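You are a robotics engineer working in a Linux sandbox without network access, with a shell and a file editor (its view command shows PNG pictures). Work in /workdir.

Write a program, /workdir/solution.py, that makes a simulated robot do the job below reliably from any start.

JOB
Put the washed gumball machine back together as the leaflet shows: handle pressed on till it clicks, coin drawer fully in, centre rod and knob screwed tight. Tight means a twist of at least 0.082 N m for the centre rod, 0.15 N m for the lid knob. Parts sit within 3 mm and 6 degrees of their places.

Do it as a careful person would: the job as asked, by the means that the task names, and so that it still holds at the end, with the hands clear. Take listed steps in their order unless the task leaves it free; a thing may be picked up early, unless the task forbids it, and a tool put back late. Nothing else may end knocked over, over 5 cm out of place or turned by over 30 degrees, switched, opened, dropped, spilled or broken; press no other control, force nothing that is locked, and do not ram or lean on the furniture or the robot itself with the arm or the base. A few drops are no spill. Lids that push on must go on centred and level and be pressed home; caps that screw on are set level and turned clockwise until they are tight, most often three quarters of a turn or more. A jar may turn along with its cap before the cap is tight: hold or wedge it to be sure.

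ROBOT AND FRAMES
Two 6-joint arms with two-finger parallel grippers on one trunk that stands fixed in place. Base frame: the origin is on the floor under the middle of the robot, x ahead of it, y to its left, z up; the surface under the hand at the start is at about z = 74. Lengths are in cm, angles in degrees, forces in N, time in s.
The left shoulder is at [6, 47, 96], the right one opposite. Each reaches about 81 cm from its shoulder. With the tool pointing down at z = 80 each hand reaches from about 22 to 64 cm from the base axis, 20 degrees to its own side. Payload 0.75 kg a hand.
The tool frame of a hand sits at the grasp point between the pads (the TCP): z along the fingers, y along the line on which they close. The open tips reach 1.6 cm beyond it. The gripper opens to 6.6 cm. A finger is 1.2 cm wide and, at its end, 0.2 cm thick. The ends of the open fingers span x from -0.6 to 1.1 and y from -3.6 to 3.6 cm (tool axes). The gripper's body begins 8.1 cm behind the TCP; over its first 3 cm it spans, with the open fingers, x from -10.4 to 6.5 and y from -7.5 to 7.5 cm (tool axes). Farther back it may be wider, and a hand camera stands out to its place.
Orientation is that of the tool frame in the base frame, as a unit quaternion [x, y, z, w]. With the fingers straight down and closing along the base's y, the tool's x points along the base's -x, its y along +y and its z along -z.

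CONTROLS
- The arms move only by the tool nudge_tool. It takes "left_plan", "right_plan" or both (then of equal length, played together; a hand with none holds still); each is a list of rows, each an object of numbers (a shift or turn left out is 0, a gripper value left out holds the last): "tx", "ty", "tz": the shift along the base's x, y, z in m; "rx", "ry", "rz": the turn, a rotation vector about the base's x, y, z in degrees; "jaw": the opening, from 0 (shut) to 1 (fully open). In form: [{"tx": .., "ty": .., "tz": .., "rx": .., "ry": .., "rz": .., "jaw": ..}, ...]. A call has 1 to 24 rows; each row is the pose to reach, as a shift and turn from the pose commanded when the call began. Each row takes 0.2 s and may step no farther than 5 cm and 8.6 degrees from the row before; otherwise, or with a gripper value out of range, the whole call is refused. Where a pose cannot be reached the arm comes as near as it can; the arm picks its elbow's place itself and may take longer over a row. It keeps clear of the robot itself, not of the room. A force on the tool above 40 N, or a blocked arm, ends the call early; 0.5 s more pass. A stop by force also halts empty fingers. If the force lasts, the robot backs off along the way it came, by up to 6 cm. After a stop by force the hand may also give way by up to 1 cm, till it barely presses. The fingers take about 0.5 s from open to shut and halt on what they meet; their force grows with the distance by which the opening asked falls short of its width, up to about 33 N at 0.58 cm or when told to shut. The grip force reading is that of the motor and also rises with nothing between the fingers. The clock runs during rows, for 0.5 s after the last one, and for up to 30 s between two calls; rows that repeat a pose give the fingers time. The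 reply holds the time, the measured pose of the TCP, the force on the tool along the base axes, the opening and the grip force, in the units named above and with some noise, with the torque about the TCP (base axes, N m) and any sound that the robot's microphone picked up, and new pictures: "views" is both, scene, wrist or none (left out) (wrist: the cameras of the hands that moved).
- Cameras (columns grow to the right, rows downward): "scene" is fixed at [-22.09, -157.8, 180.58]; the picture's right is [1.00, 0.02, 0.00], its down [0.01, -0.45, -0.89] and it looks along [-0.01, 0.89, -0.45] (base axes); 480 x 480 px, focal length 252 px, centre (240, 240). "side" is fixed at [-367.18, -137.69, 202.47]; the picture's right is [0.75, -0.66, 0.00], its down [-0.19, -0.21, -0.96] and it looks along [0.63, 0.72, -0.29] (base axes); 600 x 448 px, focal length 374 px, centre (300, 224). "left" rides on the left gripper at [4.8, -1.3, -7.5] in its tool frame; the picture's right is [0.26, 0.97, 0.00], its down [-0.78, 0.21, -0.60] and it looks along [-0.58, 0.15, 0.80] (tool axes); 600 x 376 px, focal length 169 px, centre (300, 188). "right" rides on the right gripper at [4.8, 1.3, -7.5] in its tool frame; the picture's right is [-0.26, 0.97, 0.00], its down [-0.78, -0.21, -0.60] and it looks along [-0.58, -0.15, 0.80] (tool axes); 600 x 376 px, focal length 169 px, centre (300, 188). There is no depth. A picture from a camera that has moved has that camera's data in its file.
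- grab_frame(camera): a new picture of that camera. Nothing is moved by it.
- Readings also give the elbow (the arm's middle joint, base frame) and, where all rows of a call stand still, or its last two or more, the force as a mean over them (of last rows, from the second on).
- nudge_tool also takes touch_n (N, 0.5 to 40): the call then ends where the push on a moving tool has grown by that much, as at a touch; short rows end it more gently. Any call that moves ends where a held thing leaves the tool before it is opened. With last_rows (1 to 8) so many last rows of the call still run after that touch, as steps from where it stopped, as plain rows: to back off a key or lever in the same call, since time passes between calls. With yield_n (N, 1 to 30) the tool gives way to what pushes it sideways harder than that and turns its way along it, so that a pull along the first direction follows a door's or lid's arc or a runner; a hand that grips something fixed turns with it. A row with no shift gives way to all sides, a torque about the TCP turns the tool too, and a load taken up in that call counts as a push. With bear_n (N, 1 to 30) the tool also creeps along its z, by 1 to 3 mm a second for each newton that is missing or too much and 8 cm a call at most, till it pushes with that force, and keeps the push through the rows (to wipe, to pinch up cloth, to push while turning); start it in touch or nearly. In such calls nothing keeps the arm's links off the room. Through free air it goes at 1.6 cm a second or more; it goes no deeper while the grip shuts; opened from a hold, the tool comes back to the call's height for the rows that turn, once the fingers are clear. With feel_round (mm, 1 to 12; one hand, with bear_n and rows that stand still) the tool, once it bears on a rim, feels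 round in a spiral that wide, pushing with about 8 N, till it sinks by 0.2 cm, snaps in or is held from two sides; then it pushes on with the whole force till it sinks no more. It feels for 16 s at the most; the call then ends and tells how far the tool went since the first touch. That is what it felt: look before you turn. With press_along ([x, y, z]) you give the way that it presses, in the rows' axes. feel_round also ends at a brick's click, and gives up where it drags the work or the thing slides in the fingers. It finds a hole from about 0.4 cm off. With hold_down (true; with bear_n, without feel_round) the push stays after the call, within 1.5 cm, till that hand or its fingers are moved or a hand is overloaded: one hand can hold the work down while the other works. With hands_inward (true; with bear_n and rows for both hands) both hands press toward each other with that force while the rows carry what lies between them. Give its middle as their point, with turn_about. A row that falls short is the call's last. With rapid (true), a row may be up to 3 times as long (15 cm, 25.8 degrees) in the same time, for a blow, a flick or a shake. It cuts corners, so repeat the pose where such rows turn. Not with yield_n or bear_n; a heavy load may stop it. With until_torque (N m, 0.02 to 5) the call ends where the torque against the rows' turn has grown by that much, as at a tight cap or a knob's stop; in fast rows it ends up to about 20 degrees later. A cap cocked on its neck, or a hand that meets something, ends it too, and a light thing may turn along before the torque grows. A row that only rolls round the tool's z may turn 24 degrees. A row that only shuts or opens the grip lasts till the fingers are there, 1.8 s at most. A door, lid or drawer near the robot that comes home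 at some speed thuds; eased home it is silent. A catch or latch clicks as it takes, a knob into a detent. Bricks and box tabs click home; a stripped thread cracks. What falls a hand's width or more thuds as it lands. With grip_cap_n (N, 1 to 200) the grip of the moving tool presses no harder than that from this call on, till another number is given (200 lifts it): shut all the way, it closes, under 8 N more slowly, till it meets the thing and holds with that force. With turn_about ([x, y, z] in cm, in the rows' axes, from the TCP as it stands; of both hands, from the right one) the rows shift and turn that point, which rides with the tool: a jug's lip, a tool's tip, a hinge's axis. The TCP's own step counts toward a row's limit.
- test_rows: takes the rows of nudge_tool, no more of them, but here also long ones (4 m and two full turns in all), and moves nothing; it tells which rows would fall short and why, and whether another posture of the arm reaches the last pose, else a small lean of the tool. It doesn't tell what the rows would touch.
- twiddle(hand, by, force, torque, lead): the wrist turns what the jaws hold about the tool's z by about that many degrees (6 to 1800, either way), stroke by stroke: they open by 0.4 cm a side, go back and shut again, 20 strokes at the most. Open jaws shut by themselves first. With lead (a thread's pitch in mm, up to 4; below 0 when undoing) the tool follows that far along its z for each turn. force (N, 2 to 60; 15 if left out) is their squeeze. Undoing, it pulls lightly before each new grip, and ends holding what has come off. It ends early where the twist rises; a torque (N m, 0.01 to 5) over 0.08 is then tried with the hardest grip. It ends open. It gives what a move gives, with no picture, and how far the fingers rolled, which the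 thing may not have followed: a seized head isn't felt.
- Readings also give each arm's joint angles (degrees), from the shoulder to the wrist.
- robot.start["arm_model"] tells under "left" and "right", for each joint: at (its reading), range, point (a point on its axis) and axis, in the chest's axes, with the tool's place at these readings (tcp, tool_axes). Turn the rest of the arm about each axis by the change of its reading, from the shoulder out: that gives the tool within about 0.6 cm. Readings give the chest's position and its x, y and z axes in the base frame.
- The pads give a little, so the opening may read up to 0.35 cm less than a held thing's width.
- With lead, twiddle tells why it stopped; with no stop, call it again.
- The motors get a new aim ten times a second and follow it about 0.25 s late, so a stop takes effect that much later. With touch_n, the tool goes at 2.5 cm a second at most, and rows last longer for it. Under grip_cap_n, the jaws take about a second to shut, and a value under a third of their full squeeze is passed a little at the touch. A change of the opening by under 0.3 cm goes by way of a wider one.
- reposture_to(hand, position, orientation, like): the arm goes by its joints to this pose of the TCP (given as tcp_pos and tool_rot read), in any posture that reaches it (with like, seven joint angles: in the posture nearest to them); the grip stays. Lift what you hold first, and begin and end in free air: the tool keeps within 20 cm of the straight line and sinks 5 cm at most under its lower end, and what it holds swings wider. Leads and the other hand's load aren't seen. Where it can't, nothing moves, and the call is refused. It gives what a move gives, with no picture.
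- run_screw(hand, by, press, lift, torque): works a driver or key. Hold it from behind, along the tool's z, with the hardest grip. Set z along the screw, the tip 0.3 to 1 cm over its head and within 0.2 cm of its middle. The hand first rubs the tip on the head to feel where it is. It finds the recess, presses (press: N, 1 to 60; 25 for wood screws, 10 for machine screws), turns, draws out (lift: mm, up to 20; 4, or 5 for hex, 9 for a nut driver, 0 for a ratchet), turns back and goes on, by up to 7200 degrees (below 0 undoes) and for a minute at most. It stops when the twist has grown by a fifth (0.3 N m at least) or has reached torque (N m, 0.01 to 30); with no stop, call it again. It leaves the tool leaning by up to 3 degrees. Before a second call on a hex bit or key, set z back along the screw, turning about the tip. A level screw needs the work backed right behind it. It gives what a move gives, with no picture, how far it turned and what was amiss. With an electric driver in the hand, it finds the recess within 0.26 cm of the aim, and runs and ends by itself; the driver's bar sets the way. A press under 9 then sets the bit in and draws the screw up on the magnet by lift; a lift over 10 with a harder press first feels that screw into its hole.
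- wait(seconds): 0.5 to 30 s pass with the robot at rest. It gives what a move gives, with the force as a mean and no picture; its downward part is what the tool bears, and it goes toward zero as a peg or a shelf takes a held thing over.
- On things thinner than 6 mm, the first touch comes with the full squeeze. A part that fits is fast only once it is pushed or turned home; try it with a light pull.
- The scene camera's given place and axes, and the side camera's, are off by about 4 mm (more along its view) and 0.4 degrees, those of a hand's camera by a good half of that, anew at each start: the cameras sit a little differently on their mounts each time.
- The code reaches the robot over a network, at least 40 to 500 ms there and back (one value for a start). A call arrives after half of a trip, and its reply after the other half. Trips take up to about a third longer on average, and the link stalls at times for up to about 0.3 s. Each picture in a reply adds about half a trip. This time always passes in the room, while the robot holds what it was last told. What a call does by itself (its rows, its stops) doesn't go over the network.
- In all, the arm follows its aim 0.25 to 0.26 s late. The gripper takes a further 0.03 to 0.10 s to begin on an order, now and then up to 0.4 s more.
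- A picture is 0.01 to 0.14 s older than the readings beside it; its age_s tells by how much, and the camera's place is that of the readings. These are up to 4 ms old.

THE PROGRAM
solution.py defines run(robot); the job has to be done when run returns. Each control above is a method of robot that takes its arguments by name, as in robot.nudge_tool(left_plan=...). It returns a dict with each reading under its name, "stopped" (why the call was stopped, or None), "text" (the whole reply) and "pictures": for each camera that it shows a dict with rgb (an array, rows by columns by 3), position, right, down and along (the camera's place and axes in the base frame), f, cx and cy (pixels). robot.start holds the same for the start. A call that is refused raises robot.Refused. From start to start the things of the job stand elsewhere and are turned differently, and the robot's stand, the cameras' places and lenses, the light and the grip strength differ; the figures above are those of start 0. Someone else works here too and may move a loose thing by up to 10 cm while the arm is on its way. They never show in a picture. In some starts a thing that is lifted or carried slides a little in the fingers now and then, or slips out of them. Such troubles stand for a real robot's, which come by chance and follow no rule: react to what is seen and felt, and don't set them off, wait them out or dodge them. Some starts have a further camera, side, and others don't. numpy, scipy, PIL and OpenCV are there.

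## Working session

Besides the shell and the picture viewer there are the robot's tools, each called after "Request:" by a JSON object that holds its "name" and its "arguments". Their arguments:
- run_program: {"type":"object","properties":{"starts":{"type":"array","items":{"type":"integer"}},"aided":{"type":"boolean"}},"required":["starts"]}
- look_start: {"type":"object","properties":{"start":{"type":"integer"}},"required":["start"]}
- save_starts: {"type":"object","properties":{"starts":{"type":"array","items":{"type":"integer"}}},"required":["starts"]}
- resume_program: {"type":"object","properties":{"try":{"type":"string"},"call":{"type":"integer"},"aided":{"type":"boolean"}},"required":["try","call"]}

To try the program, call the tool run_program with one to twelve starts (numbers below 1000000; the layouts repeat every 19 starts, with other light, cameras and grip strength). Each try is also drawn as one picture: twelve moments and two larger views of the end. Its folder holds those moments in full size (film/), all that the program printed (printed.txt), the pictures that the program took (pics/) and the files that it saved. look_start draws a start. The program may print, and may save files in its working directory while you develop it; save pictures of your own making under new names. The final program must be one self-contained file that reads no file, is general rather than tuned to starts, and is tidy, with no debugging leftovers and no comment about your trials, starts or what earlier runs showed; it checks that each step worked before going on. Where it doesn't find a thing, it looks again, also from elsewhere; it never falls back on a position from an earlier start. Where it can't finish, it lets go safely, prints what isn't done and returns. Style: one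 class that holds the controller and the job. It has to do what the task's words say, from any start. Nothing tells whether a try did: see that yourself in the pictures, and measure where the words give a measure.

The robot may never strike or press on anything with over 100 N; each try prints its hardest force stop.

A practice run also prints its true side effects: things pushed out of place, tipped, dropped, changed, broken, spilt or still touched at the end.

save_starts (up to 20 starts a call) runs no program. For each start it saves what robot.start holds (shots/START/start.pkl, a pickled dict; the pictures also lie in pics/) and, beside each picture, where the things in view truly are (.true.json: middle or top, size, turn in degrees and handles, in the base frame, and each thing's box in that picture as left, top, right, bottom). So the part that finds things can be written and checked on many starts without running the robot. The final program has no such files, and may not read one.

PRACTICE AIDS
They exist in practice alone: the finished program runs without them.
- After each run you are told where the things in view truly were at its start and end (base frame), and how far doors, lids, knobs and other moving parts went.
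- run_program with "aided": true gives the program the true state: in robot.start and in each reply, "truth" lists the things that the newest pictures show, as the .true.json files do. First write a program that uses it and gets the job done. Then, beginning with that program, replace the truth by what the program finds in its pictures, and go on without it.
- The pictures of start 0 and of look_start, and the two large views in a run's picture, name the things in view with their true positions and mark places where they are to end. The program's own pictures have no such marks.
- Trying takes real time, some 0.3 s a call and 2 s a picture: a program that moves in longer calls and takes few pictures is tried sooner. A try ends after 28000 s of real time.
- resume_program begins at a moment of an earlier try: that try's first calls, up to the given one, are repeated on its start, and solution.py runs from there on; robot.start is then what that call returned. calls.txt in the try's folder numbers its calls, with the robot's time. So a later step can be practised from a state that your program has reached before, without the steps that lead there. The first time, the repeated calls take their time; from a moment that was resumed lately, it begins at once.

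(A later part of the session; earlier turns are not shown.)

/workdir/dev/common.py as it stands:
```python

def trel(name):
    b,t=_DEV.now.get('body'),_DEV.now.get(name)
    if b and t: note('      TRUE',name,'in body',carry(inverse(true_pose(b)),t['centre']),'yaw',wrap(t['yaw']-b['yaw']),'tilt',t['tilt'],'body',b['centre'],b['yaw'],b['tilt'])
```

```bash
cd /workdir && ls -la src dev && wc -l src/*.py solution.py && cat dev/mk.sh && python -c "import pyflakes" 2>&1; cat dev/x10.py
```

```text
dev:
total 208
drwxr-xr-x 2 agent agent 4096 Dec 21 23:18 .
drwxr-xr-x 8 agent agent 4096 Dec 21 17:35 ..
-rw-r--r-- 1 agent agent 1838 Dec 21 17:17 base0.py
-rw-r--r-- 1 agent agent 4517 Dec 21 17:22 base1.py
-rw-r--r-- 1 agent agent  502 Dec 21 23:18 cache.py
-rw-r--r-- 1 agent agent  648 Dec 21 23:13 calls.py
-rw-r--r-- 1 agent agent  241 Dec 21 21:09 common.py
-rw-r--r-- 1 agent agent 8223 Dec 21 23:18 devbase.py
-rw-r--r-- 1 agent agent 1845 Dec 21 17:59 fake.py
-rw-r--r-- 1 agent agent  991 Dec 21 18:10 fr.py
-rw-r--r-- 1 agent agent 1530 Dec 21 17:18 kin.py
-rw-r--r-- 1 agent agent  541 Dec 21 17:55 lib.py
-rw-r--r-- 1 agent agent 1179 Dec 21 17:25 logs.py
-rw-r--r-- 1 agent agent 3165 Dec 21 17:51 m_body.py
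-rw-r--r-- 1 agent agent 1547 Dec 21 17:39 m_finger.py
-rw-r--r-- 1 agent agent 1386 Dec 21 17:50 m_finger2.py
-rw-r--r-- 1 agent agent 1738 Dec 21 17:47 m_globe.py
-rw-r--r-- 1 agent agent 1918 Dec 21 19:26 m_globe2.py
-rw-r--r-- 1 agent agent 1818 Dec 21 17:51 m_more.py
-rw-r--r-- 1 agent agent 3835 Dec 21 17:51 m_parts.py
-rw-r--r-- 1 agent agent 6833 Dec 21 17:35 measure.py
-rwxr-xr-x 1 agent agent  159 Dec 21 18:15 mk.sh
-rw-r--r-- 1 agent agent  647 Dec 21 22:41 moved.py
-rwxr-xr-x 1 agent agent  202 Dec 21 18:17 n.sh
-rw-r--r-- 1 agent agent 1479 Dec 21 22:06 off.py
-rw-r--r-- 1 agent agent 1605 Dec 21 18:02 pics.py
-rw-r--r-- 1 agent agent 2006 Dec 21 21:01 plantest.py
-rw-r--r-- 1 agent agent  848 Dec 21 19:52 pp.py
-rw-r--r-- 1 agent agent 3235 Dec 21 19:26 refit.py
-rwxr-xr-x 1 agent agent  138 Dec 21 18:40 sc.sh
-rw-r--r-- 1 agent agent  861 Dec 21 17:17 show.py
-rw-r--r-- 1 agent agent  264 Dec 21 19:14 sub.py
-rw-r--r-- 1 agent agent 1018 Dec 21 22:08 t_find.py
-rw-r--r-- 1 agent agent 1175 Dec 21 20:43 t_globe.py
-rw-r--r-- 1 agent agent 2210 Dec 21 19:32 t_hold.py
-rw-r--r-- 1 agent agent  556 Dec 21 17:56 truth.py
-rw-r--r-- 1 agent agent 1255 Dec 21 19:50 v_hand.py
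-rw-r--r-- 1 agent agent 1242 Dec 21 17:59 x1.py
-rw-r--r-- 1 agent agent 1468 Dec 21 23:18 x10.py
-rw-r--r-- 1 agent agent 1276 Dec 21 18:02 x2.py
-rw-r--r-- 1 agent agent  750 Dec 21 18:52 x3.py
-rw-r--r-- 1 agent agent 3086 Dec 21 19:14 x4.py
-rw-r--r-- 1 agent agent 1272 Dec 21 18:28 x5.py
-rw-r--r-- 1 agent agent 4896 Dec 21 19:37 x6.py
-rw-r--r-- 1 agent agent 3334 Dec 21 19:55 x7.py
-rw-r--r-- 1 agent agent 1472 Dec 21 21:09 x8.py
-rw-r--r-- 1 agent agent  280 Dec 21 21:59 x9.py

src:
total 148
drwxr-xr-x 2 agent agent  4096 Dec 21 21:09 .
drwxr-xr-x 8 agent agent  4096 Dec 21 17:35 ..
-rw-r--r-- 1 agent agent  3308 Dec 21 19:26 a_head.py
-rw-r--r-- 1 agent agent  7193 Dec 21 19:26 b_shapes.py
-rw-r--r-- 1 agent agent  7307 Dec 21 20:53 c_parts.py
-rw-r--r-- 1 agent agent  6753 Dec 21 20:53 d_arm.py
-rw-r--r-- 1 agent agent 13016 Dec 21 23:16 e_vision.py
-rw-r--r-- 1 agent agent  6847 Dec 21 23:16 f_holds.py
-rw-r--r-- 1 agent agent 27314 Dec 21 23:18 g_core.py
-rw-r--r-- 1 agent agent 14063 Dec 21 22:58 h_planning.py
-rw-r--r-- 1 agent agent  7375 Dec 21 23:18 i_handling.py
-rw-r--r-- 1 agent agent 16967 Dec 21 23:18 j_fitting.py
-rw-r--r-- 1 agent agent 11684 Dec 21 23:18 k_finding.py
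-rw-r--r-- 1 agent agent  3137 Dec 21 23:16 y_job.py
   110 src/a_head.py
   144 src/b_shapes.py
   134 src/c_parts.py
   138 src/d_arm.py
   242 src/e_vision.py
    98 src/f_holds.py
   466 src/g_core.py
   202 src/h_planning.py
   148 src/i_handling.py
   322 src/j_fitting.py
   182 src/k_finding.py
    69 src/y_job.py
  2394 solution.py
  4649 total
#!/bin/bash
cd /workdir; cat src/[a-y]_*.py dev/devbase.py dev/common.py dev/$1.py > solution.py; python -c "import ast;ast.parse(open('solution.py').read())"
Traceback (most recent call last):
  File "<string>", line 1, in <module>
    import pyflakes
ModuleNotFoundError: No module named 'pyflakes'

class Knob(Dev):
    def yaws(self,label,arm):
        self.picture(arm); t=_DEV.now
        note('   YAW',label,*['%s %s'%(n,t[n]['yaw']) for n in('knob','lid','rod','body') if n in t])
    def ladder(self,arm,steps):
        for torque in steps:
            a=arm.read[5]; ran=self.roll(arm,20,1.0,until_torque=torque); tw=[self.twist(arm)] if ran else []
            note('   ladder',torque,'ran' if ran else 'STOP',abs(arm.read[5]-a),'gap',arm.gap); self.bear_down(arm,0)
            if ran: break
    def screw(self,job):
        if job.name=='rod': return super().screw(job)
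        arm=job.arm
        for strokes in range(1,12):
            self.regrip(job,max(.5-.085*strokes,0)); self.bear_down(arm,3)
            if not self.stroke(arm): break
        self.regrip(job,0); self.yaws('stop',arm)
        self.ladder(arm,(.12,.15,.18,.21,.25)); self.yaws('centred',arm)
        self.regrip(job,0); arm.held=None; self.grip(arm,arm.gap+1.3)
        self.settle(arm,self.tool(arm)@shift(x=-.29),CENTRED,(.06,.06,.12),tries=4); self.grip(arm,0); self.yaws('shifted',arm)
        self.ladder(arm,(.15,.18,.21,.25)); self.yaws('offcentre',arm)
        self.regrip(job,0); arm.held=None
        for torque in (.18,.25):
            self.command('twiddle',arm,hand=arm.side,by=60,force=60,torque=torque,lead=1); self.yaws('twiddle %s'%torque,arm)
        self.follow(arm,self.angles(arm)[None],free=False)
Dev=Knob
def run(robot): dev_run(robot,lambda me:me.work())
```

```bash
cd /workdir && cat dev/devbase.py dev/common.py
```

```text
# ======== development only
import pickle, sys, time, traceback
np.set_printoptions(precision=2, suppress=True, linewidth=220)
NAMES={'gumball machine body':'body','coin drawer':'drawer','gumball chute':'chute','coin plate':'plate','turning handle':'handle','dispensing wheel':'wheel','baffle plate':'baffle','centre rod':'rod','globe ring':'ring','gumball globe':'globe','globe lid':'lid','lid knob':'knob','rod rest':'rest','leaflet':'leaflet'}
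_LOG=[]; _REC=[]; _WR=[]; _OUT=[]; _DEV=SimpleNamespace(me=None,calls=0,truth={},pics=0)
def note(*a):
    me=_DEV.me
    _OUT.append('[%d c%d p%d] '%(me.reply['time_s'] if me and hasattr(me,'reply') else 0,_DEV.calls,_DEV.pics)+' '.join(('%.2f'%x if isinstance(x,(float,np.floating)) else str(x)) for x in a))
def true_pose(t):
    n=NAMES.get(t['name'],t['name'])
    return pose((t['centre'][0],t['centre'][1],t['foot_top_z'][0]))@spin(Z,t['yaw'])@shift(0,.4*(n=='body'))
class Spy:
    def __init__(s,robot): s.r=robot; s.start=robot.start; s.Refused=robot.Refused; s.keep(robot.start)
    def keep(s,r):
        for t in r.get('truth') or []: _DEV.truth[NAMES.get(t['name'],t['name'])]=t
        _DEV.now={NAMES.get(t['name'],t['name']):t for t in r.get('truth') or []}
    def __getattr__(s,k):
        def f(*a,**kw):
            _DEV.calls+=1
            r=getattr(s.r,k)(*a,**kw)
            if k=='grab_frame':
                s.keep(r); _DEV.pics+=1; _DEV.rgb=r['pictures'][kw['camera']]
            extra=[l for l in r['text'].split('\n') if l and not l.startswith(('time_s','left_','right_','chest','left joints','right joints','truth','stops so far'))]
            if k!='grab_frame' and (extra or r['stopped']): note('  <%s>'%k,(' / '.join(extra) or r['stopped']).replace('(the readings are from after the stop)','')[:300])
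            return r
        return f
_fit=fit
def fit(view,model,expected,doubt,blockers=NO_FACES):
    if sys._getframe(1).f_code.co_name=='examine': return _fit(view,model,expected,doubt,blockers)
    t=time.process_time(); f=_fit(view,model,expected,doubt,blockers)
    me=_DEV.me; name=next((k for k,p in PARTS.items() if p.model is model),'machine' if model is getattr(me,'machine',None) else 'other')
    if hasattr(view,'entry'):
        view.entry['fits'].append(dict(name=name,fitted=list(me.fitted),expected=expected,doubt=doubt,seen=f.seen,score=f.worth,worth=f.worth,evidence=f.evidence,blockers=blockers.astype('f2'),uv=edges_in(view,model,f.seen,blockers).uv.astype('f4'),knowledge=f.knowledge))
    note('   fit',name,'pic',getattr(view,'number',-1),'score',f.worth,'weight',f.weight,'share',f.share,'off',step_between(expected,f.seen),'sd',np.sqrt(np.diag(doubt)).round(1))
    return f
class Dev(Assembler):
    def __init__(self,robot):
        _DEV.me=self; super().__init__(robot)
    def picture(self,arm):
        view=super().picture(arm); view.number=len(_LOG)
        view.entry=dict(side=arm.side,rgb=cv2.imencode('.png',_DEV.rgb['rgb'])[1],f=view.focal,centre=view.centre,read=view.read,gap=arm.gap,mount=self.mount(arm),camera=self.camera(view),truth=_DEV.now,fits=[],held=arm.held,hold=getattr(arm,'hold',None),call=_DEV.calls,lead=arm.aim-arm.read)
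        _LOG.append(view.entry); return view
    def learn_friction(self,arm,way,shortfall,distance):
        _REC.append(dict(side=arm.side,way=way,short=shortfall,dist=distance,read=arm.read,fr=arm.friction.copy(),g=gravity_loads(arm.side,arm.read),held=arm.held)); super().learn_friction(arm,way,shortfall,distance)
    def send(self,arm,*a,**k):
        ok=super().send(arm,*a,**k); _WR.append(dict(side=arm.side,rows=np.array(a[0],'f4'),aim=arm.aim,read=arm.read,known=arm.aim_known,F=self.reply[arm.side+'_contact_force'],M=self.reply[arm.side+'_moment'],held=arm.held,ok=ok,call=_DEV.calls)); return ok
    def offset(self,job,point=(0,0,0)):
        o=super().offset(job,point); note('     offset',sys._getframe(1).f_code.co_name,o,rotvec(inverse(job.body)@self.tool(job.arm)@job.arm.hold@inverse(job.seat)).round(1),(np.array(self.reply[job.arm.side+'_contact_force'])@job.body[:3,:3]).round(0)); return o
    def report(self,trouble):
        tb=traceback.extract_tb(trouble.__traceback__); note('TROUBLE',trouble,' < '.join('%s'%f.name for f in tb[::-1][:5])); print('T%d'%self.reply['time_s'],trouble)
    def twist(self,arm):
        t=super().twist(arm); note('     twist',t,'q6',arm.read[5],'lead',arm.aim[5]-arm.read[5],'gap',arm.gap); return t
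    def stroke(self,arm):
        a=arm.read[5]; r=super().stroke(arm); note('    stroke',r,abs(arm.read[5]-a),'z',self.tool(arm)[2,3]-self.estimate[36],'gap',arm.gap); return r
    def move(self,name,plan):
        note('MOVE',name,plan.cost,getattr(plan,'target',np.eye(4))[:2,3]); super().move(name,plan); self.tell(name)
    def drag(self,plan):
        e=plan.way[-1]; note('DRAG',plan.arm.side,e[:2,3],heading(e),plan.cost); super().drag(plan); note('  now',self.where('body')[:2,3],heading(self.where('body'))); self.tell('body')
    def take(self,name,plan):
        note('  take',name,plan.arm.side,'lean',plan.grasp.lean,'cost',getattr(plan,'cost',0)); super().take(name,plan); note('    gap',plan.arm.gap,'of',plan.grasp.width)
    def fetch(self,name):
        job=super().fetch(name); note('  fetched',name,'hold',step_between(inverse(job.grasp.tool)@spin(Z,job.grasp.about),job.arm.hold)); return job
    def inspect(self,arm,name,*a):
        r=super().inspect(arm,name,*a); note('  inspected',name,r); trel(name); return r
    def find(self,name):
        note('FIND',name); super().find(name); note('  found',self.where(name)[:3,3],heading(self.where(name))); self.tell(name)
    def identify(self,name,within):
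        r=super().identify(name,within); t=_DEV.truth.get(name)
        if name in self.spots and t and name not in self.lost:
            d=step_between(true_pose(t),self.where(name)); a=abs(wrap(d[5],PARTS[name].period)) if PARTS[name].period and name!='rod' else 0
            if norm(d[:2])>2.5 or a>10 or not r: note('  identify',name,r,d)
        else: note('  identify',name,r)
        return r
    def lose(self,name,why):
        note('  gaps',[a.gap for a in self.arms.values()]); super().lose(name,why)
    def stir(self,*a):
        note('    stir'); super().stir(*a)
    def install(self,name):
        note('INSTALL',name); super().install(name); note('DONE',name)
    def from_truth(self):
        for n,t in _DEV.truth.items():
            if n in PARTS and n not in self.spots: self.new_spot(n,true_pose(t),(.5,.5,4),lie=shift(z=.9*(n=='rod')))
    def tell(self,*names):
        for n in names:
            t=_DEV.now.get(n)
            if t: note('   truth',n,t['centre'],'yaw',t['yaw'],'tilt',t['tilt'],t['foot_top_z'])
def checkpoint(label,**extra):
    me=_DEV.me; note('CHECKPOINT',label,'call',_DEV.calls)
    pickle.dump((_DEV.calls,_DEV.truth,{k:v for k,v in me.__dict__.items() if k not in('robot','reply') and not callable(v)},extra),open('cp_%s.pkl'%label,'wb'))
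def restore(robot,path):
    import glob
    me=Dev.__new__(Dev); _DEV.me=me; _DEV.calls,_DEV.truth,state,_DEV.extra=pickle.load(open(glob.glob('/workdir/runs/'+path+'.pkl')[0],'rb')); me.__dict__.update(state); me.robot=Spy(robot)
    if 'right_tcp_pos' in robot.start: me.take_readings(robot.start)
    else: me.take_readings(me.robot.wait(seconds=.5))
    return me
def dev_run(robot,job,resume=None):
    t0=time.time(); me=None
    try:
        me=restore(robot,resume) if resume else Dev(Spy(robot)); job(me)
    except Exception: note('EXC',' < '.join('%s:%d'%(f.name,f.lineno) for f in traceback.extract_tb(sys.exc_info()[2])[::-1]),repr(sys.exc_info()[1])); print('EXC',repr(sys.exc_info()[1]))
    note('real',time.time()-t0,'cpu',time.process_time())
    open('notes.txt','w').write('\n'.join(_OUT)+'\n')
    pickle.dump(dict(log=_LOG,rec=_REC,wr=_WR,state=me and {k:v for k,v in me.__dict__.items() if k not in('robot','machine','reply','survey','views') and not callable(v)}),open('log.pkl','wb'))
def area(me):
    P=np.array([me.where(n)[:2,3] for n in me.spots]); a,b=P.min(0)-5,P.max(0)+5; a[0]=min(a[0],24); me.work_area=np.array([a,(b[0]-8,a[1]),(b[0]-8,b[1]),(a[0],b[1])],np.float32)
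def true_backdrop(t): return shift(t['centre'][0]-7,0,74)@spin(Y,25)

def trel(name):
    b,t=_DEV.now.get('body'),_DEV.now.get(name)
    if b and t: note('      TRUE',name,'in body',carry(inverse(true_pose(b)),t['centre']),'yaw',wrap(t['yaw']-b['yaw']),'tilt',t['tilt'],'body',b['centre'],b['yaw'],b['tilt'])
```

```bash
cd /workdir && cat src/a_head.py src/b_shapes.py src/c_parts.py src/d_arm.py
```

```text
"""Puts the gumball machine together, guided by part models that are fitted to the hand cameras' pictures.

Lengths are in cm and angles in degrees. A pose is a 4 x 4 matrix; most functions also take stacks of them.
"""
from itertools import product
from types import SimpleNamespace

import cv2
import numpy as np
from scipy.sparse.csgraph import dijkstra
from scipy.spatial import cKDTree
from scipy.spatial.transform import Rotation

X, Y, Z = np.eye(3)
TABLE = 74.0


# ---------------------------------------------------------------- poses

def norm(v):
    return np.linalg.norm(v, axis=-1)


def dot(a, b):
    return (a * b).sum(-1)


def unit(v):
    return v / np.maximum(norm(v), 1e-9)[..., None]


def wrap(angle, period=360):
    return (angle + period / 2) % period - period / 2


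def angle_between(a, b):
    return np.degrees(np.arccos(np.clip(dot(unit(a), unit(b)), -1, 1)))


def turn(vector):
    """Rotation matrix of a rotation vector."""
    vector = np.asarray(vector, float)
    return Rotation.from_rotvec(vector.reshape(-1, 3), degrees=True).as_matrix().reshape(vector.shape + (3,))


def rotvec(p):
    return Rotation.from_matrix(p[..., :3, :3].reshape(-1, 3, 3)).as_rotvec(degrees=True).reshape(p.shape[:-2] + (3,))


def pose(position=(0, 0, 0), rotation=np.eye(3)):
    out = np.zeros(np.broadcast_shapes(np.shape(position)[:-1], rotation.shape[:-2]) + (4, 4))
    out[..., :3, :3], out[..., :3, 3], out[..., 3, 3] = rotation, position, 1
    return out


def shift(x=0, y=0, z=0):
    return pose(np.stack(np.broadcast_arrays(x, y, z), -1))


def spin(axis, angle):
    """Turn about X, Y or Z."""
    a, k = np.radians(angle), int(axis.argmax())
    i, j = (k + 1) % 3, (k + 2) % 3
    out = np.zeros(np.shape(a) + (4, 4))
    out[..., k, k] = out[..., 3, 3] = 1
    out[..., i, i] = out[..., j, j] = np.cos(a)
    out[..., j, i], out[..., i, j] = np.sin(a), -np.sin(a)
    return out


def inverse(p):
    back = np.swapaxes(p[..., :3, :3], -1, -2)
    return pose(-(back @ p[..., :3, 3:])[..., 0], back)


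def carry(p, points):
    """Points (or one point) of a frame, as they lie when the frame has pose p."""
    points = np.asarray(points, float)
    return points @ np.swapaxes(p[..., :3, :3], -1, -2) + (p[..., :3, 3] if points.ndim == 1 or p.ndim == 2 else p[..., None, :3, 3])


def moved(p, step):
    """The pose after a step (three shifts, three turns) in its own axes."""
    return p @ pose(step[..., :3], turn(step[..., 3:]))


def step_between(a, b):
    d = inverse(a) @ b
    return np.concatenate([d[..., :3, 3], rotvec(d)], -1)


def spread(*sigmas):
    """Covariance of a step; two values stand for all shifts and all turns."""
    return np.diag(np.repeat(sigmas, 6 // len(sigmas)) ** 2.0)


def seen_from(p, covariance):
    """Covariance of a frame's step, as the step of the frame that has pose p in it."""
    back, lever = p[:3, :3].T, np.cross(p[:3, 3], np.eye(3))
    m = np.block([[back, np.radians(back @ lever)], [np.zeros((3, 3)), back]])
    return m @ covariance @ m.T


def heading(p):
    return np.degrees(np.arctan2(p[..., 1, 0] - p[..., 0, 1], p[..., 0, 0] + p[..., 1, 1]))


def grid(*axes):
    """All combinations of the values, as one flat array for each axis."""
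    return [a.ravel() for a in np.meshgrid(*axes, indexing='ij')]

# ---------------------------------------------------------------- shapes
# A shape is a pair: triangles that hide what lies behind them, and edge segments that show in a picture.
# A segment is a row of: start, end, the two face normals beside it, and its rounding.
# A rounding below zero marks the outline of a turned surface, whose place depends on the view;
# such a row holds the surface's normal, its axis and the radii at both ends.

NO_FACES, NO_EDGES = np.zeros((0, 3, 3)), np.zeros((0, 15))
SOFT = 0.12  # an edge this round shows only where it borders the shape


def segment(a, b, n1=(0, 0, 0), n2=None, rounding=0.0, radii=(0, 0)):
    return np.r_[a, b, n1, n1 if n2 is None else n2, rounding, radii]


def join(*shapes):
    return (np.concatenate([s[0] for s in shapes]).reshape(-1, 3, 3), np.concatenate([s[1] for s in shapes]))


def placed(p, shape):
    s = shape[1].copy()
    s[:, 0:3], s[:, 3:6] = carry(p, s[:, 0:3]), carry(p, s[:, 3:6])
    s[:, 6:9], s[:, 9:12] = s[:, 6:9] @ p[:3, :3].T, s[:, 9:12] @ p[:3, :3].T
    return carry(p, shape[0]), s


def plain(shape):
    """The shape without its edges."""
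    return shape[0], NO_EDGES


def wire(shape):
    """The shape's edges alone."""
    return NO_FACES, shape[1]


def lines(points, normal=(0, 0, 0), closed=False):
    points = list(points) + list(points[:1] if closed else [])
    return NO_FACES, np.array([segment(a, b, normal) for a, b in zip(points, points[1:])])


def arc(radius, z, start=0, end=360, centre=(0, 0), pieces=24):
    a = np.radians(np.linspace(start, end, pieces + 1))
    r = radius / np.cos((a[1] - a[0]) / 2)
    return np.c_[centre[0] + r * np.cos(a), centre[1] + r * np.sin(a), np.full(len(a), z)]


def prism(corners, z0, z1, side=0.0, top=0.0, foot=0.0):
    """Upright prism over a convex, anticlockwise outline; side, top and foot round its edges."""
    low, high = (np.c_[np.array(corners, float), np.full(len(corners), z)] for z in (z0, z1))
    ahead = unit(np.roll(low, -1, 0) - low)
    out = np.cross(ahead, Z)
    faces, edges = [], []
    for i in range(len(low)):
        j = (i + 1) % len(low)
        faces += [(low[i], low[j], high[j]), (low[i], high[j], high[i])]
        if 0 < i < len(low) - 1:
            faces += [(high[0], high[i], high[j]), (low[0], low[j], low[i])]
        inset = side * (out[i] + out[i - 1]) / (1 + out[i] @ out[i - 1])
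        edges.append(segment(low[i] - inset + Z * foot, high[i] - inset - Z * top, out[i], out[i - 1], side))
        for ring, up, r in ((high, Z, top), (low, -Z, foot)):
            inset = r * (out[i] + up)
            edges.append(segment(ring[i] - inset + side * ahead[i], ring[j] - inset - side * ahead[i], out[i], up, r))
    return np.array(faces), np.array(edges)


def box(x0, x1, y0, y1, z0, z1, **rounding):
    return prism([(x0, y0), (x1, y0), (x1, y1), (x0, y1)], z0, z1, **rounding)


def lathe(profile, sides=20, crease=25):
    """Turned shape about z. The profile (radius, height) runs up the outside and down the inside."""
    profile = np.array(profile, float)
    along = unit(np.diff(profile, axis=0))
    normals = np.c_[along[:, 1], -along[:, 0]]
    a = np.linspace(0, 2 * np.pi, sides + 1)
    rings = [np.c_[r * np.cos(a), r * np.sin(a), np.full(sides + 1, z)] for r, z in profile]
    faces, edges = [], []
    for k, n in enumerate(normals):
        p, q = rings[k], rings[k + 1]
        faces += [np.stack([p[:-1], p[1:], q[1:]], 1), np.stack([p[:-1], q[1:], q[:-1]], 1)]
        if n[0] > 0.3:
            edges += [segment(p[0], q[0], (n[0], 0, n[1]), Z, r, profile[k:k + 2, 0]) for r in (-1, -2)]
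    for k, (r, z) in enumerate(profile):
        before, after = normals[max(k - 1, 0)], normals[min(k, len(normals) - 1)]
        soft = SOFT * (0 < k < len(normals) and before @ after > np.cos(np.radians(crease)))
        inset = soft * unit(before + after)
        ring = arc(r - inset[0], z - inset[1], pieces=12 if r < 0.95 else 20 if r < 2.5 else 40)
        for p, q in zip(ring, ring[1:]) if r > 0 else ():
            out = unit((p + q) * (1, 1, 0))
            edges.append(segment(p, q, out * before[0] + Z * before[1], out * after[0] + Z * after[1], soft))
    return np.concatenate(faces), np.array(edges)


def sampled(shape, spacing, contrast=3.0):
    """Model of a shape: its triangles, points along its edges, and the contrast at which an edge counts half."""
    faces, s = shape
    length = norm(s[:, 3:6] - s[:, 0:3])
    count = np.maximum(1, np.round(length / spacing)).astype(int) if np.isscalar(spacing) else spacing
    part = np.concatenate([(np.arange(n) + 0.5) / n for n in count])[:, None]
    s = np.repeat(s, count, 0)
    faces = faces[norm(np.cross(faces[:, 1] - faces[:, 0], faces[:, 2] - faces[:, 0])) > 1e-6]
    return dict(faces=faces, point=s[:, 0:3] + part * (s[:, 3:6] - s[:, 0:3]), along=unit(s[:, 3:6] - s[:, 0:3]),
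                n1=s[:, 6:9], n2=s[:, 9:12], rounding=s[:, 12], count=count, spacing=np.repeat(length / count, count),
                radius=s[:, 13] + part[:, 0] * (s[:, 14] - s[:, 13]), contrast=contrast)


def outline(model, eye):
    """Edge points as seen from eye: place, direction, which way is outward and whether they face it."""
    p, t, n1, n2, r = (model[k] for k in ('point', 'along', 'n1', 'n2', 'rounding'))
    sight = eye - p
    front1, front2 = ((n * sight).sum(1) + 1e-9 > np.maximum(r, 0) for n in (n1, n2))
    border, facing = front1 != front2, front1 | front2
    graze = unit(np.cross(t, sight))
    graze *= np.sign((graze * (n1 + n2)).sum(1))[:, None]
    out = np.where(border[:, None], graze, unit(n1 + n2))
    p, t = p + np.maximum(r, 0)[:, None] * out, t.copy()
    facing &= border | (r < SOFT)
    turned = r < 0
    if turned.any():
        axis, radial, radius = n2[turned], unit(n1[turned] - n2[turned] * dot(n1, n2)[turned, None]), model['radius'][turned]
        centre = p[turned] - radial * radius[:, None]
        rise, slope = dot(eye - centre, axis), dot(n1, n2)[turned]
        toward = eye - centre - axis * rise[:, None]
        cosine = (radius - rise * slope / np.sqrt(1 - slope ** 2)) / np.maximum(norm(toward), 1e-6)
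        a = ((2 * r[turned] + 3) * np.arccos(np.clip(cosine, -1, 1)))[:, None]
        side = unit(toward) * np.cos(a) + np.cross(axis, unit(toward)) * np.sin(a)
        p[turned] = centre + side * radius[:, None]
        t[turned] = side * dot(t[turned], radial)[:, None] + axis * dot(t[turned], axis)[:, None]
        out[turned] = side * np.sqrt(1 - slope ** 2)[:, None] + axis * slope[:, None]
        facing[turned] = np.abs(cosine) < 0.99
    return p, t, out, facing


def hidden(points, faces, slack):
    """Which points lie behind a triangle; both are in the camera's frame."""
    a, b, c = faces[:, 0], faces[:, 1], faces[:, 2]
    volume = (a * np.cross(b, c)).sum(1)
    a, b, c, volume = (v[volume < 0] for v in (a, b, c, volume))
    rays = unit(points).astype(np.float32)
    u, v, w = (rays @ np.cross(p, q).T.astype(np.float32) for p, q in ((a, b), (b, c), (c, a)))
    limit = (norm(points) - slack).astype(np.float32)[:, None]
    return ((u <= 0) & (v <= 0) & (w <= 0) & ((u + v + w) * limit < volume.astype(np.float32))).any(1)



# ---------------------------------------------------------------- the parts
# Each part's frame lies under its middle as it stands on the table. The body's front is its -y side.

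def rectangle(x0, x1, y0, y1, z=0.0, normal=(0, 0, 0)):
    return lines([(x0, y0, z), (x1, y0, z), (x1, y1, z), (x0, y1, z)], normal, closed=True)


def mirrored(x0, x1, *rest, **rounding):
    return join(box(x0, x1, *rest, **rounding), box(-x1, -x0, *rest, **rounding))


def body_shape():
    half, bore, floor, notch = 5.5, 4.8, 6.2, 0.95
    start = np.degrees(np.arcsin(notch / bore))
    rim = arc(bore, 9, start, 180 - start, pieces=12)
    inner = rim[:, :2]
    outer = inner * half / np.abs(inner).max(1)[:, None]
    outer[[0, 3, 9, 12]] = (half, notch), (half, half), (-half, half), (-half, notch)
    cut = [(x, y, z) for x in (inner[0, 0], half) for y, z in ((-notch, 9), (-notch, 8.2), (notch, 8.2), (notch, 9))]
    wall = join(*[plain(prism([inner[i], outer[i], outer[i + 1], inner[i + 1]], floor, 9)) for i in range(12)],
                plain(box(bore, half, -notch, notch, floor, 8.2)), lines(rim), lines(cut[:4]), lines(cut[4:]),
                lines([cut[3], cut[7], (half, 5.1, 9)]), lines([cut[0], cut[4], (half, -5.1, 9)]),
                lines([(-5.1, half, 9), (5.1, half, 9)]))
    sides = box(-half, half, -half, half, 0, 9, side=0.44)[1][np.arange(12) % 3 != 1]
    front, flank = spin(X, 90), spin(Z, 90) @ spin(X, 90)
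    return join(plain(box(-half, half, -half, half, 0, floor)), wall, placed(spin(Z, 180), wall), (NO_FACES, sides),
                lines(arc(bore - 0.02, floor)), lines(arc(1.12, floor + 0.02, centre=(0, -3), pieces=16)),
                lathe([(0.71, floor), (0.71, 8.2), (0.31, 8.2), (0.31, 8.19)], 10),
                placed(flank, join(rectangle(-4.02, 4.02, 3.84, 6.43, half, Z), rectangle(-2.1, 2.1, 0.6, 2.9, half, Z))),
                placed(front, rectangle(-1.3, 1.3, 1.18, 3.38, half, Z)),
                mirrored(2.6, 3.11, -6, -half, 0, 8.5), mirrored(2.1, 3.11, -6.3, -6, 0, 8.5),
                box(-2.6, 2.6, -6.3, -half, 0, 0.5))


def drawer_shape():
    return join(box(-4.05, 1.68, -1.98, 1.98, 0, 2.19, side=0.25), box(1.68, 1.94, -2.4, 2.4, 0, 2.7),
                box(1.94, 4.05, -0.56, 0.56, 0.75, 2.17, side=0.1, top=0.1, foot=0.1), rectangle(-3.8, 1.42, -1.72, 1.72, 2.19))


def chute_shape():
    frame = join(mirrored(1.28, 2.5, 1.12, 1.5, 0, 3.4), box(-2.5, 2.5, 1.12, 1.5, 0, 0.73),
                 box(-2.5, 2.5, 1.12, 1.5, 2.88, 3.4), box(-1.27, 1.27, -1.5, 1.12, 0.17, 0.4))
    window = join(*[placed(spin(X, 90), rectangle(-1.28, 1.28, 0.73, 2.88, -y)) for y in (1.12, 1.5)])
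    return join(plain(frame), wire(box(-2.5, 2.5, 1.12, 1.5, 0, 3.4)), window,
                mirrored(1.27, 1.55, -1.5, 1.12, 0.17, 2.16), box(-1.27, 1.27, -1.5, -1.2, 0.17, 1.38))


def plate_shape():
    shaft = join(lathe([(0.9, 0.39), (0.9, 0.7), (0, 0.7)]), box(-0.3, 0.3, -0.3, 0.3, 0.7, 1.6, top=0.08))
    return join(box(-2.5, 2.5, -2.39, 2.39, 0, 0.39), box(-1.5, 1.5, 1, 2.33, 0.39, 1.68, side=0.06, top=0.06),
                rectangle(-1.42, 1.42, 1.08, 2.3, 1.69), placed(shift(0, -0.91), shaft))


def handle_shape():
    return join(box(-1.9, 1.9, -0.54, 0.54, 1.12, 2.39, side=0.25, top=0.25, foot=0.25),
                box(-0.7, 0.7, -0.7, 0.7, 0, 1.06))


def wheel_shape():
    holes = [placed(spin(Z, a), lines(arc(1.1, 1, centre=(3, 0), pieces=14))) for a in (0, 120, 240)]
    return join(lathe([(4.6, 0), (4.6, 1), (1.39, 1), (1.39, 1.98), (0.83, 1.98), (0.83, 0)]), *holes)


def baffle_shape():
    half = join(box(4.55, 5.4, -0.85, 0.85, 0, 0.29), rectangle(-1.39, 1.39, 1.62, 3.89, 0.29))
    return join(lathe([(4.6, 0), (4.6, 0.29), (1.13, 0.29), (1.13, 1.5), (0.5, 1.5), (0.5, 0)]),
                half, placed(spin(Z, 180), half))


def rod_shape():
    return join(lathe([(0.3, 0), (0.3, 2.1)], 8), prism(carry(spin(Z, np.arange(30, 360, 60)), X * 0.7)[:, :2], 2.1, 11.45),
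                lathe([(0.3, 11.45), (0.3, 13.9), (0, 14)], 8))


def rest_shape():
    return join(box(-3, 3, -3, 3, 0, 0.5), lathe([(1.59, 0.5), (1.59, 3), (0, 3)]))


def ring_shape():
    return lathe([(4.7, 0), (4.7, 0.3), (5.5, 0.3), (5.5, 1.6), (4.95, 1.6), (4.95, 0.7), (4.2, 0.7), (4.2, 0.27)], 32)


def globe_shape():
    outer = np.array([(4.8, 0), (4.8, 1.07), (5.56, 2), (6.11, 3.2), (6.34, 4.4), (6.23, 5.6), (5.88, 6.8), (5.02, 7.9),
                      (3.99, 9.25), (3.99, 10)])
    inner = outer - (0.29, 0)
    shell, lining = lathe(np.r_[inner[:1], outer, inner[::-1], outer[:1]], crease=179)[1], lathe(inner)[1]
    return NO_FACES, np.r_[shell[shell[:, 12] != 0], lining[lining[:, 12] < 0]]


def lid_shape():
    return lathe([(4.55, 0), (4.55, 0.89), (1.32, 1.23), (1.32, 2.31), (0.39, 2.31), (0.39, 1)])


def knob_shape():
    return lathe([(1.28, 0), (1.28, 1.38), (0.85, 1.7), (0, 1.8)])


def solid(x, y, z, rounded=False):
    """Upright block, or cylinder, between the given bounds; the hands keep clear of these."""
    low, high = np.transpose([(-v, v) if np.isscalar(v) else v for v in (x, y, z)]).astype(float)
    return SimpleNamespace(middle=(low + high) / 2, half=(high - low) / 2, radius=rounded * (high[0] - low[0]) / 2)


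def disc(radius, z0, z1):
    return solid(radius, radius, (z0, z1), rounded=True)


def part(title, shape, spacing, solids, seat=None, period=360, contrast=3.0):
    """Seat is the part's pose in the finished machine, period the turn after which it looks the same (0: round)."""
    return SimpleNamespace(title=title, shape=shape, spacing=spacing, model=sampled(shape, spacing, contrast),
                           solids=solids, seat=seat, period=period, reach=norm(shape[1][:, :2]).max())


PARTS = dict(
    body=part('body', body_shape(), 0.4, [solid(5.5, 5.5, (0, 9)), solid(3.1, (-6.3, -5.5), (0, 8.5))], np.eye(4)),
    drawer=part('coin drawer', drawer_shape(), 0.2, [solid((-4.05, 1.94), 2.4, (0, 2.7)), solid((1.94, 4.05), 0.6, (0, 2.2))],
                shift(3.84, 0, 0.6)),
    chute=part('chute', chute_shape(), 0.2, [solid(2.5, (1.1, 1.5), (0, 3.4)), solid(1.55, 1.5, (0, 2.2))],
               shift(0, -7.06, 0.5)),
    plate=part('coin plate', plate_shape(), 0.2, [solid(2.5, 2.4, (0, 0.4)), solid(1.5, (-1.3, 2.4), (0, 1.7))],
               shift(0, -5.555, 6.29) @ spin(X, 90)),
    handle=part('handle', handle_shape(), 0.12, [solid(1.9, 0.7, (0, 2.4))], shift(0, -6.255, 5.38) @ spin(X, 90), 180),
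    wheel=part('dispensing wheel', wheel_shape(), 0.35, [disc(4.6, 0, 1), disc(1.4, 0, 2)], shift(z=6.2), 120),
    baffle=part('baffle plate', baffle_shape(), 0.35, [disc(4.6, 0, 0.3), solid(5.4, 0.85, (0, 0.3)), disc(1.15, 0, 1.5)],
                shift(z=8.2), 180),
    rod=part('centre rod', rod_shape(), 0.25, [disc(0.7, 0, 14)], shift(z=7.6), 60),
    ring=part('globe ring', ring_shape(), 0.4, [disc(5.5, 0, 1.6)], shift(z=8.6), 0),
    globe=part('globe', globe_shape(), 0.4, [disc(4.8, 0, 1), disc(6.4, 1, 8), disc(4.4, 8, 10)], shift(z=9.3), 0, 1.3),
    lid=part('lid', lid_shape(), 0.35, [disc(4.55, 0, 1.2), disc(1.32, 0, 2.3)], shift(z=18.6), 0),
    knob=part('lid knob', knob_shape(), 0.15, [disc(1.3, 0, 1.8)], shift(z=20.9), 0),
    rest=part('rod rest', rest_shape(), 0.3, [solid(3, 3, (0, 0.5)), disc(1.6, 0, 3)], period=90))


# ---------------------------------------------------------------- the arms

SIDES = {'right': 1, 'left': -1}
UPPER_ARM, FOREARM, HAND, BEND = 30.585, 30.0, 19.97, 11.23
LOWEST, HIGHEST = np.array([-175, -104, 2, -175, -105, -175.]), np.array([175, 70, 178, 175, 126, 175.])
PLAY = np.array([0.17, 0.55, 0.42, 0.17, 0.22, 0.17])  # how far a joint's aim must lead before friction lets it go
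DROOP = np.array([0, -0.17, -0.09, -0.7, -0.45, 0])  # how far it must lead for each N m of the arm's weight
DRAG = np.array([0, 0.075, 0, 0, 0, 0])  # how that weight adds to the play
GIVE = np.array([0.31, 0.31, 0.31, 0.75, 0.75, 3.8])  # how far a joint yields to each N m
OPEN = 6.6
PINCH = np.array([0.35, 0, 1.0])  # where the fingertips hold a thing, in the tool's frame


def shoulder(side):
    return np.array([6, -47 * SIDES[side], 96.])


def links(side, q):
    """Poses of the upper arm, forearm, wrist and tool."""
    s, q = SIDES[side], np.moveaxis(q, -1, 0)
    upper = pose(shoulder(side)) @ spin(Z, s * q[0]) @ spin(Y, q[1] + BEND)
    fore = upper @ shift(z=UPPER_ARM) @ spin(Y, q[2] - BEND)
    wrist = fore @ shift(z=FOREARM) @ spin(Z, s * q[3]) @ spin(Y, q[4])
    return upper, fore, wrist, wrist @ shift(z=HAND) @ spin(Z, s * q[5])


def tool_at(side, q):
    return links(side, q)[3]


def postures(side, tool):
    """The two sets of joint angles that reach a tool pose (wrist bent either way); NaN where out of reach."""
    s, w = SIDES[side], carry(tool, -HAND * Z) - shoulder(side)
    d = np.where(norm(w) < UPPER_ARM + FOREARM, np.maximum(norm(w), 2), np.nan)
    swing, drop = np.degrees(np.arctan2(w[..., 1], w[..., 0])), angle_between(w, Z)
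    up, down = (np.degrees(np.arccos((a * a + d * d - b * b) / (2 * a * d)))
                for a, b in ((UPPER_ARM, FOREARM), (FOREARM, UPPER_ARM)))
    m = inverse(spin(Z, swing) @ spin(Y, drop + down)) @ tool
    return np.stack([np.stack([s * swing, drop - up - BEND, up + down + BEND,
                               s * np.degrees(np.arctan2(f * m[..., 1, 2], f * m[..., 0, 2])),
                               f * np.degrees(np.arccos(np.clip(m[..., 2, 2], -1, 1))),
                               s * np.degrees(np.arctan2(f * m[..., 2, 1], -f * m[..., 2, 0]))], -1) for f in (1, -1)])


def posture_near(side, tool, q):
    both = postures(side, tool)
    both = q + wrap(both - q)
    first = np.abs(both[0] - q).sum(-1) < np.abs(both[1] - q).sum(-1)
    return np.where(first[..., None], both[0], both[1])


def leeway(q):
    """How far the joints are from their limits, a stretched elbow and a straight wrist; negative if out of reach."""
    room = np.minimum(np.minimum(q - LOWEST, HIGHEST - q).min(-1), np.minimum(q[..., 2] - 22, np.abs(q[..., 4]) - 10))
    return np.nan_to_num(room, nan=-99)


def stiffness_cost(q):
    """Cost of pushing or pulling with a nearly stretched arm, whose friction reads as a great force."""
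    return 8 * np.exp((38 - q[..., 2]) / 10)


def gravity_loads(side, q):
    """Rough torque of the arm's own weight on each joint (N m)."""
    upper, fore, wrist, _ = links(side, q)
    masses = [(0.8, carry(upper, 20 * Z)), (0.8, carry(fore, 15 * Z)), (0.9, carry(wrist, 8 * Z))]
    loads = np.zeros(np.shape(q))
    for joint, frame, axis, first in ((1, upper, 1, 0), (2, fore, 1, 1), (3, fore, 2, 2), (4, wrist, 1, 2)):
        lever = sum(mass * (middle - frame[..., :3, 3]) for mass, middle in masses[first:])
        loads[..., joint] = 0.0981 * dot(np.cross(lever, -Z), frame[..., :3, axis])
    return loads * [1, 1, 1, SIDES[side], 1, 1]


def lead_for(side, q, force):
    """By how much the joints' aim must lead for the tool to push with this force (N)."""
    tools = tool_at(side, q + np.r_[np.zeros((1, 6)), np.eye(6)] * 0.01)
    return GIVE * ((tools[1:, :3, 3] - tools[0, :3, 3]) @ force) / np.radians(1)


def true_angles(side, errors, q):
    """Joint angles corrected for the offsets of their readings and for their sag."""
    return q + errors[..., :6] + errors[..., 6:12] * gravity_loads(side, q)


def read_angles(side, state):
    """The joint readings, refined with the more finely given places of tool and elbow."""
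    given = np.delete(state[side + '_joint angles'], 2).astype(float)
    tool = pose(state[side + '_tcp_pos'], Rotation.from_quat(state[side + '_tool_rot']).as_matrix())
    q = given + np.r_[np.zeros((1, 6)), np.eye(6)] * 0.01
    _, fore, _, tools = links(side, q)
    misfit = np.c_[step_between(tool, tools) / np.repeat([0.01, 0.05], 3),
                   (fore[:, :3, 3] - state[side + '_elbow']) / 0.03, (q - given) / 0.04]
    return given - 0.01 * np.linalg.lstsq((misfit[1:] - misfit[0]).T, misfit[0], rcond=None)[0]


def hand_balls(side, gap):
    """Balls (x, y, z, radius) that cover the hand; the first six are the fingers' ends."""
    finger = [(0.37, 0.2, 1.1, 0.45), (0.3, 0.4, 0, 0.75), (0.15, 0.8, -1.8, 1.25), (0, 1.3, -4, 1.9), (0.6, 1.6, -6.2, 2.4)]
    balls = [(x, s * (gap / 2 + y), z, r) for x, y, z, r in finger for s in (1, -1)]
    balls += [(0, y, -9.9, 2.2) for y in (-5.8, -3, 0, 3, 5.8)] + [(4.7, 1.3 * SIDES[side], -8.8, 1.9)]
    balls += [(x, y, -12, 2.9) for x in (-4, -7.8) for y in (-1.7, 1.7)]
    return np.array(balls + [(0, 0, -13.5, 4), (0, 0, -19, 4.2)])


def arm_balls(side, q, hand):
    """Middles and radii of the balls that cover hand and arm."""
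    upper, fore, _, tool = links(side, q)
    middles = [carry(tool, hand[:, :3]), carry(fore, np.outer([0, 7, 14, 20, 25], Z)), carry(upper, np.outer([10, 20], Z))]
    return np.concatenate(middles, -2), np.r_[hand[:, 3], 5.5, 4.5, 4, 4, 4, 5.5, 5.5]


def distance_to(block, points):
    d = np.abs(points - block.middle) - block.half + (block.radius, block.radius, 0)
    flat = norm(np.maximum(d[..., :2], 0)) + np.minimum(d[..., :2].max(-1), 0) - block.radius
    return np.hypot(np.maximum(flat, 0), np.maximum(d[..., 2], 0)) + np.minimum(np.maximum(flat, d[..., 2]), 0)


def balls_of(blocks, size=1.2):
    """Balls that cover some blocks."""
    balls = []
    for b in blocks:
        r = min(b.half.min() + 0.15, size)
        room = np.maximum(b.half - r + 0.1, 0)
        points = np.transpose(grid(*[np.linspace(-v, v, int(np.ceil(v / 1.6)) + 1) for v in room]))
        if b.radius:
            points[:, :2] *= np.minimum(1, room[0] / np.maximum(norm(points[:, :2]), 1e-6))[:, None]
        outermost = (np.abs(points) > room - 0.01)[:, room > 0.5].any(1) | (norm(points[:, :2]) > room[0] - 0.01)
        balls.append(np.c_[points[outermost] + b.middle, np.full(outermost.sum(), r)])
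    return np.concatenate(balls)


def balls_are_fine(balls):
    return np.r_[balls[:, 3] < 1.3, np.zeros(7, bool)]


TOP_HEAVY = ('body', 'globe', 'rod', 'ring', 'wheel', 'baffle', 'lid')
```

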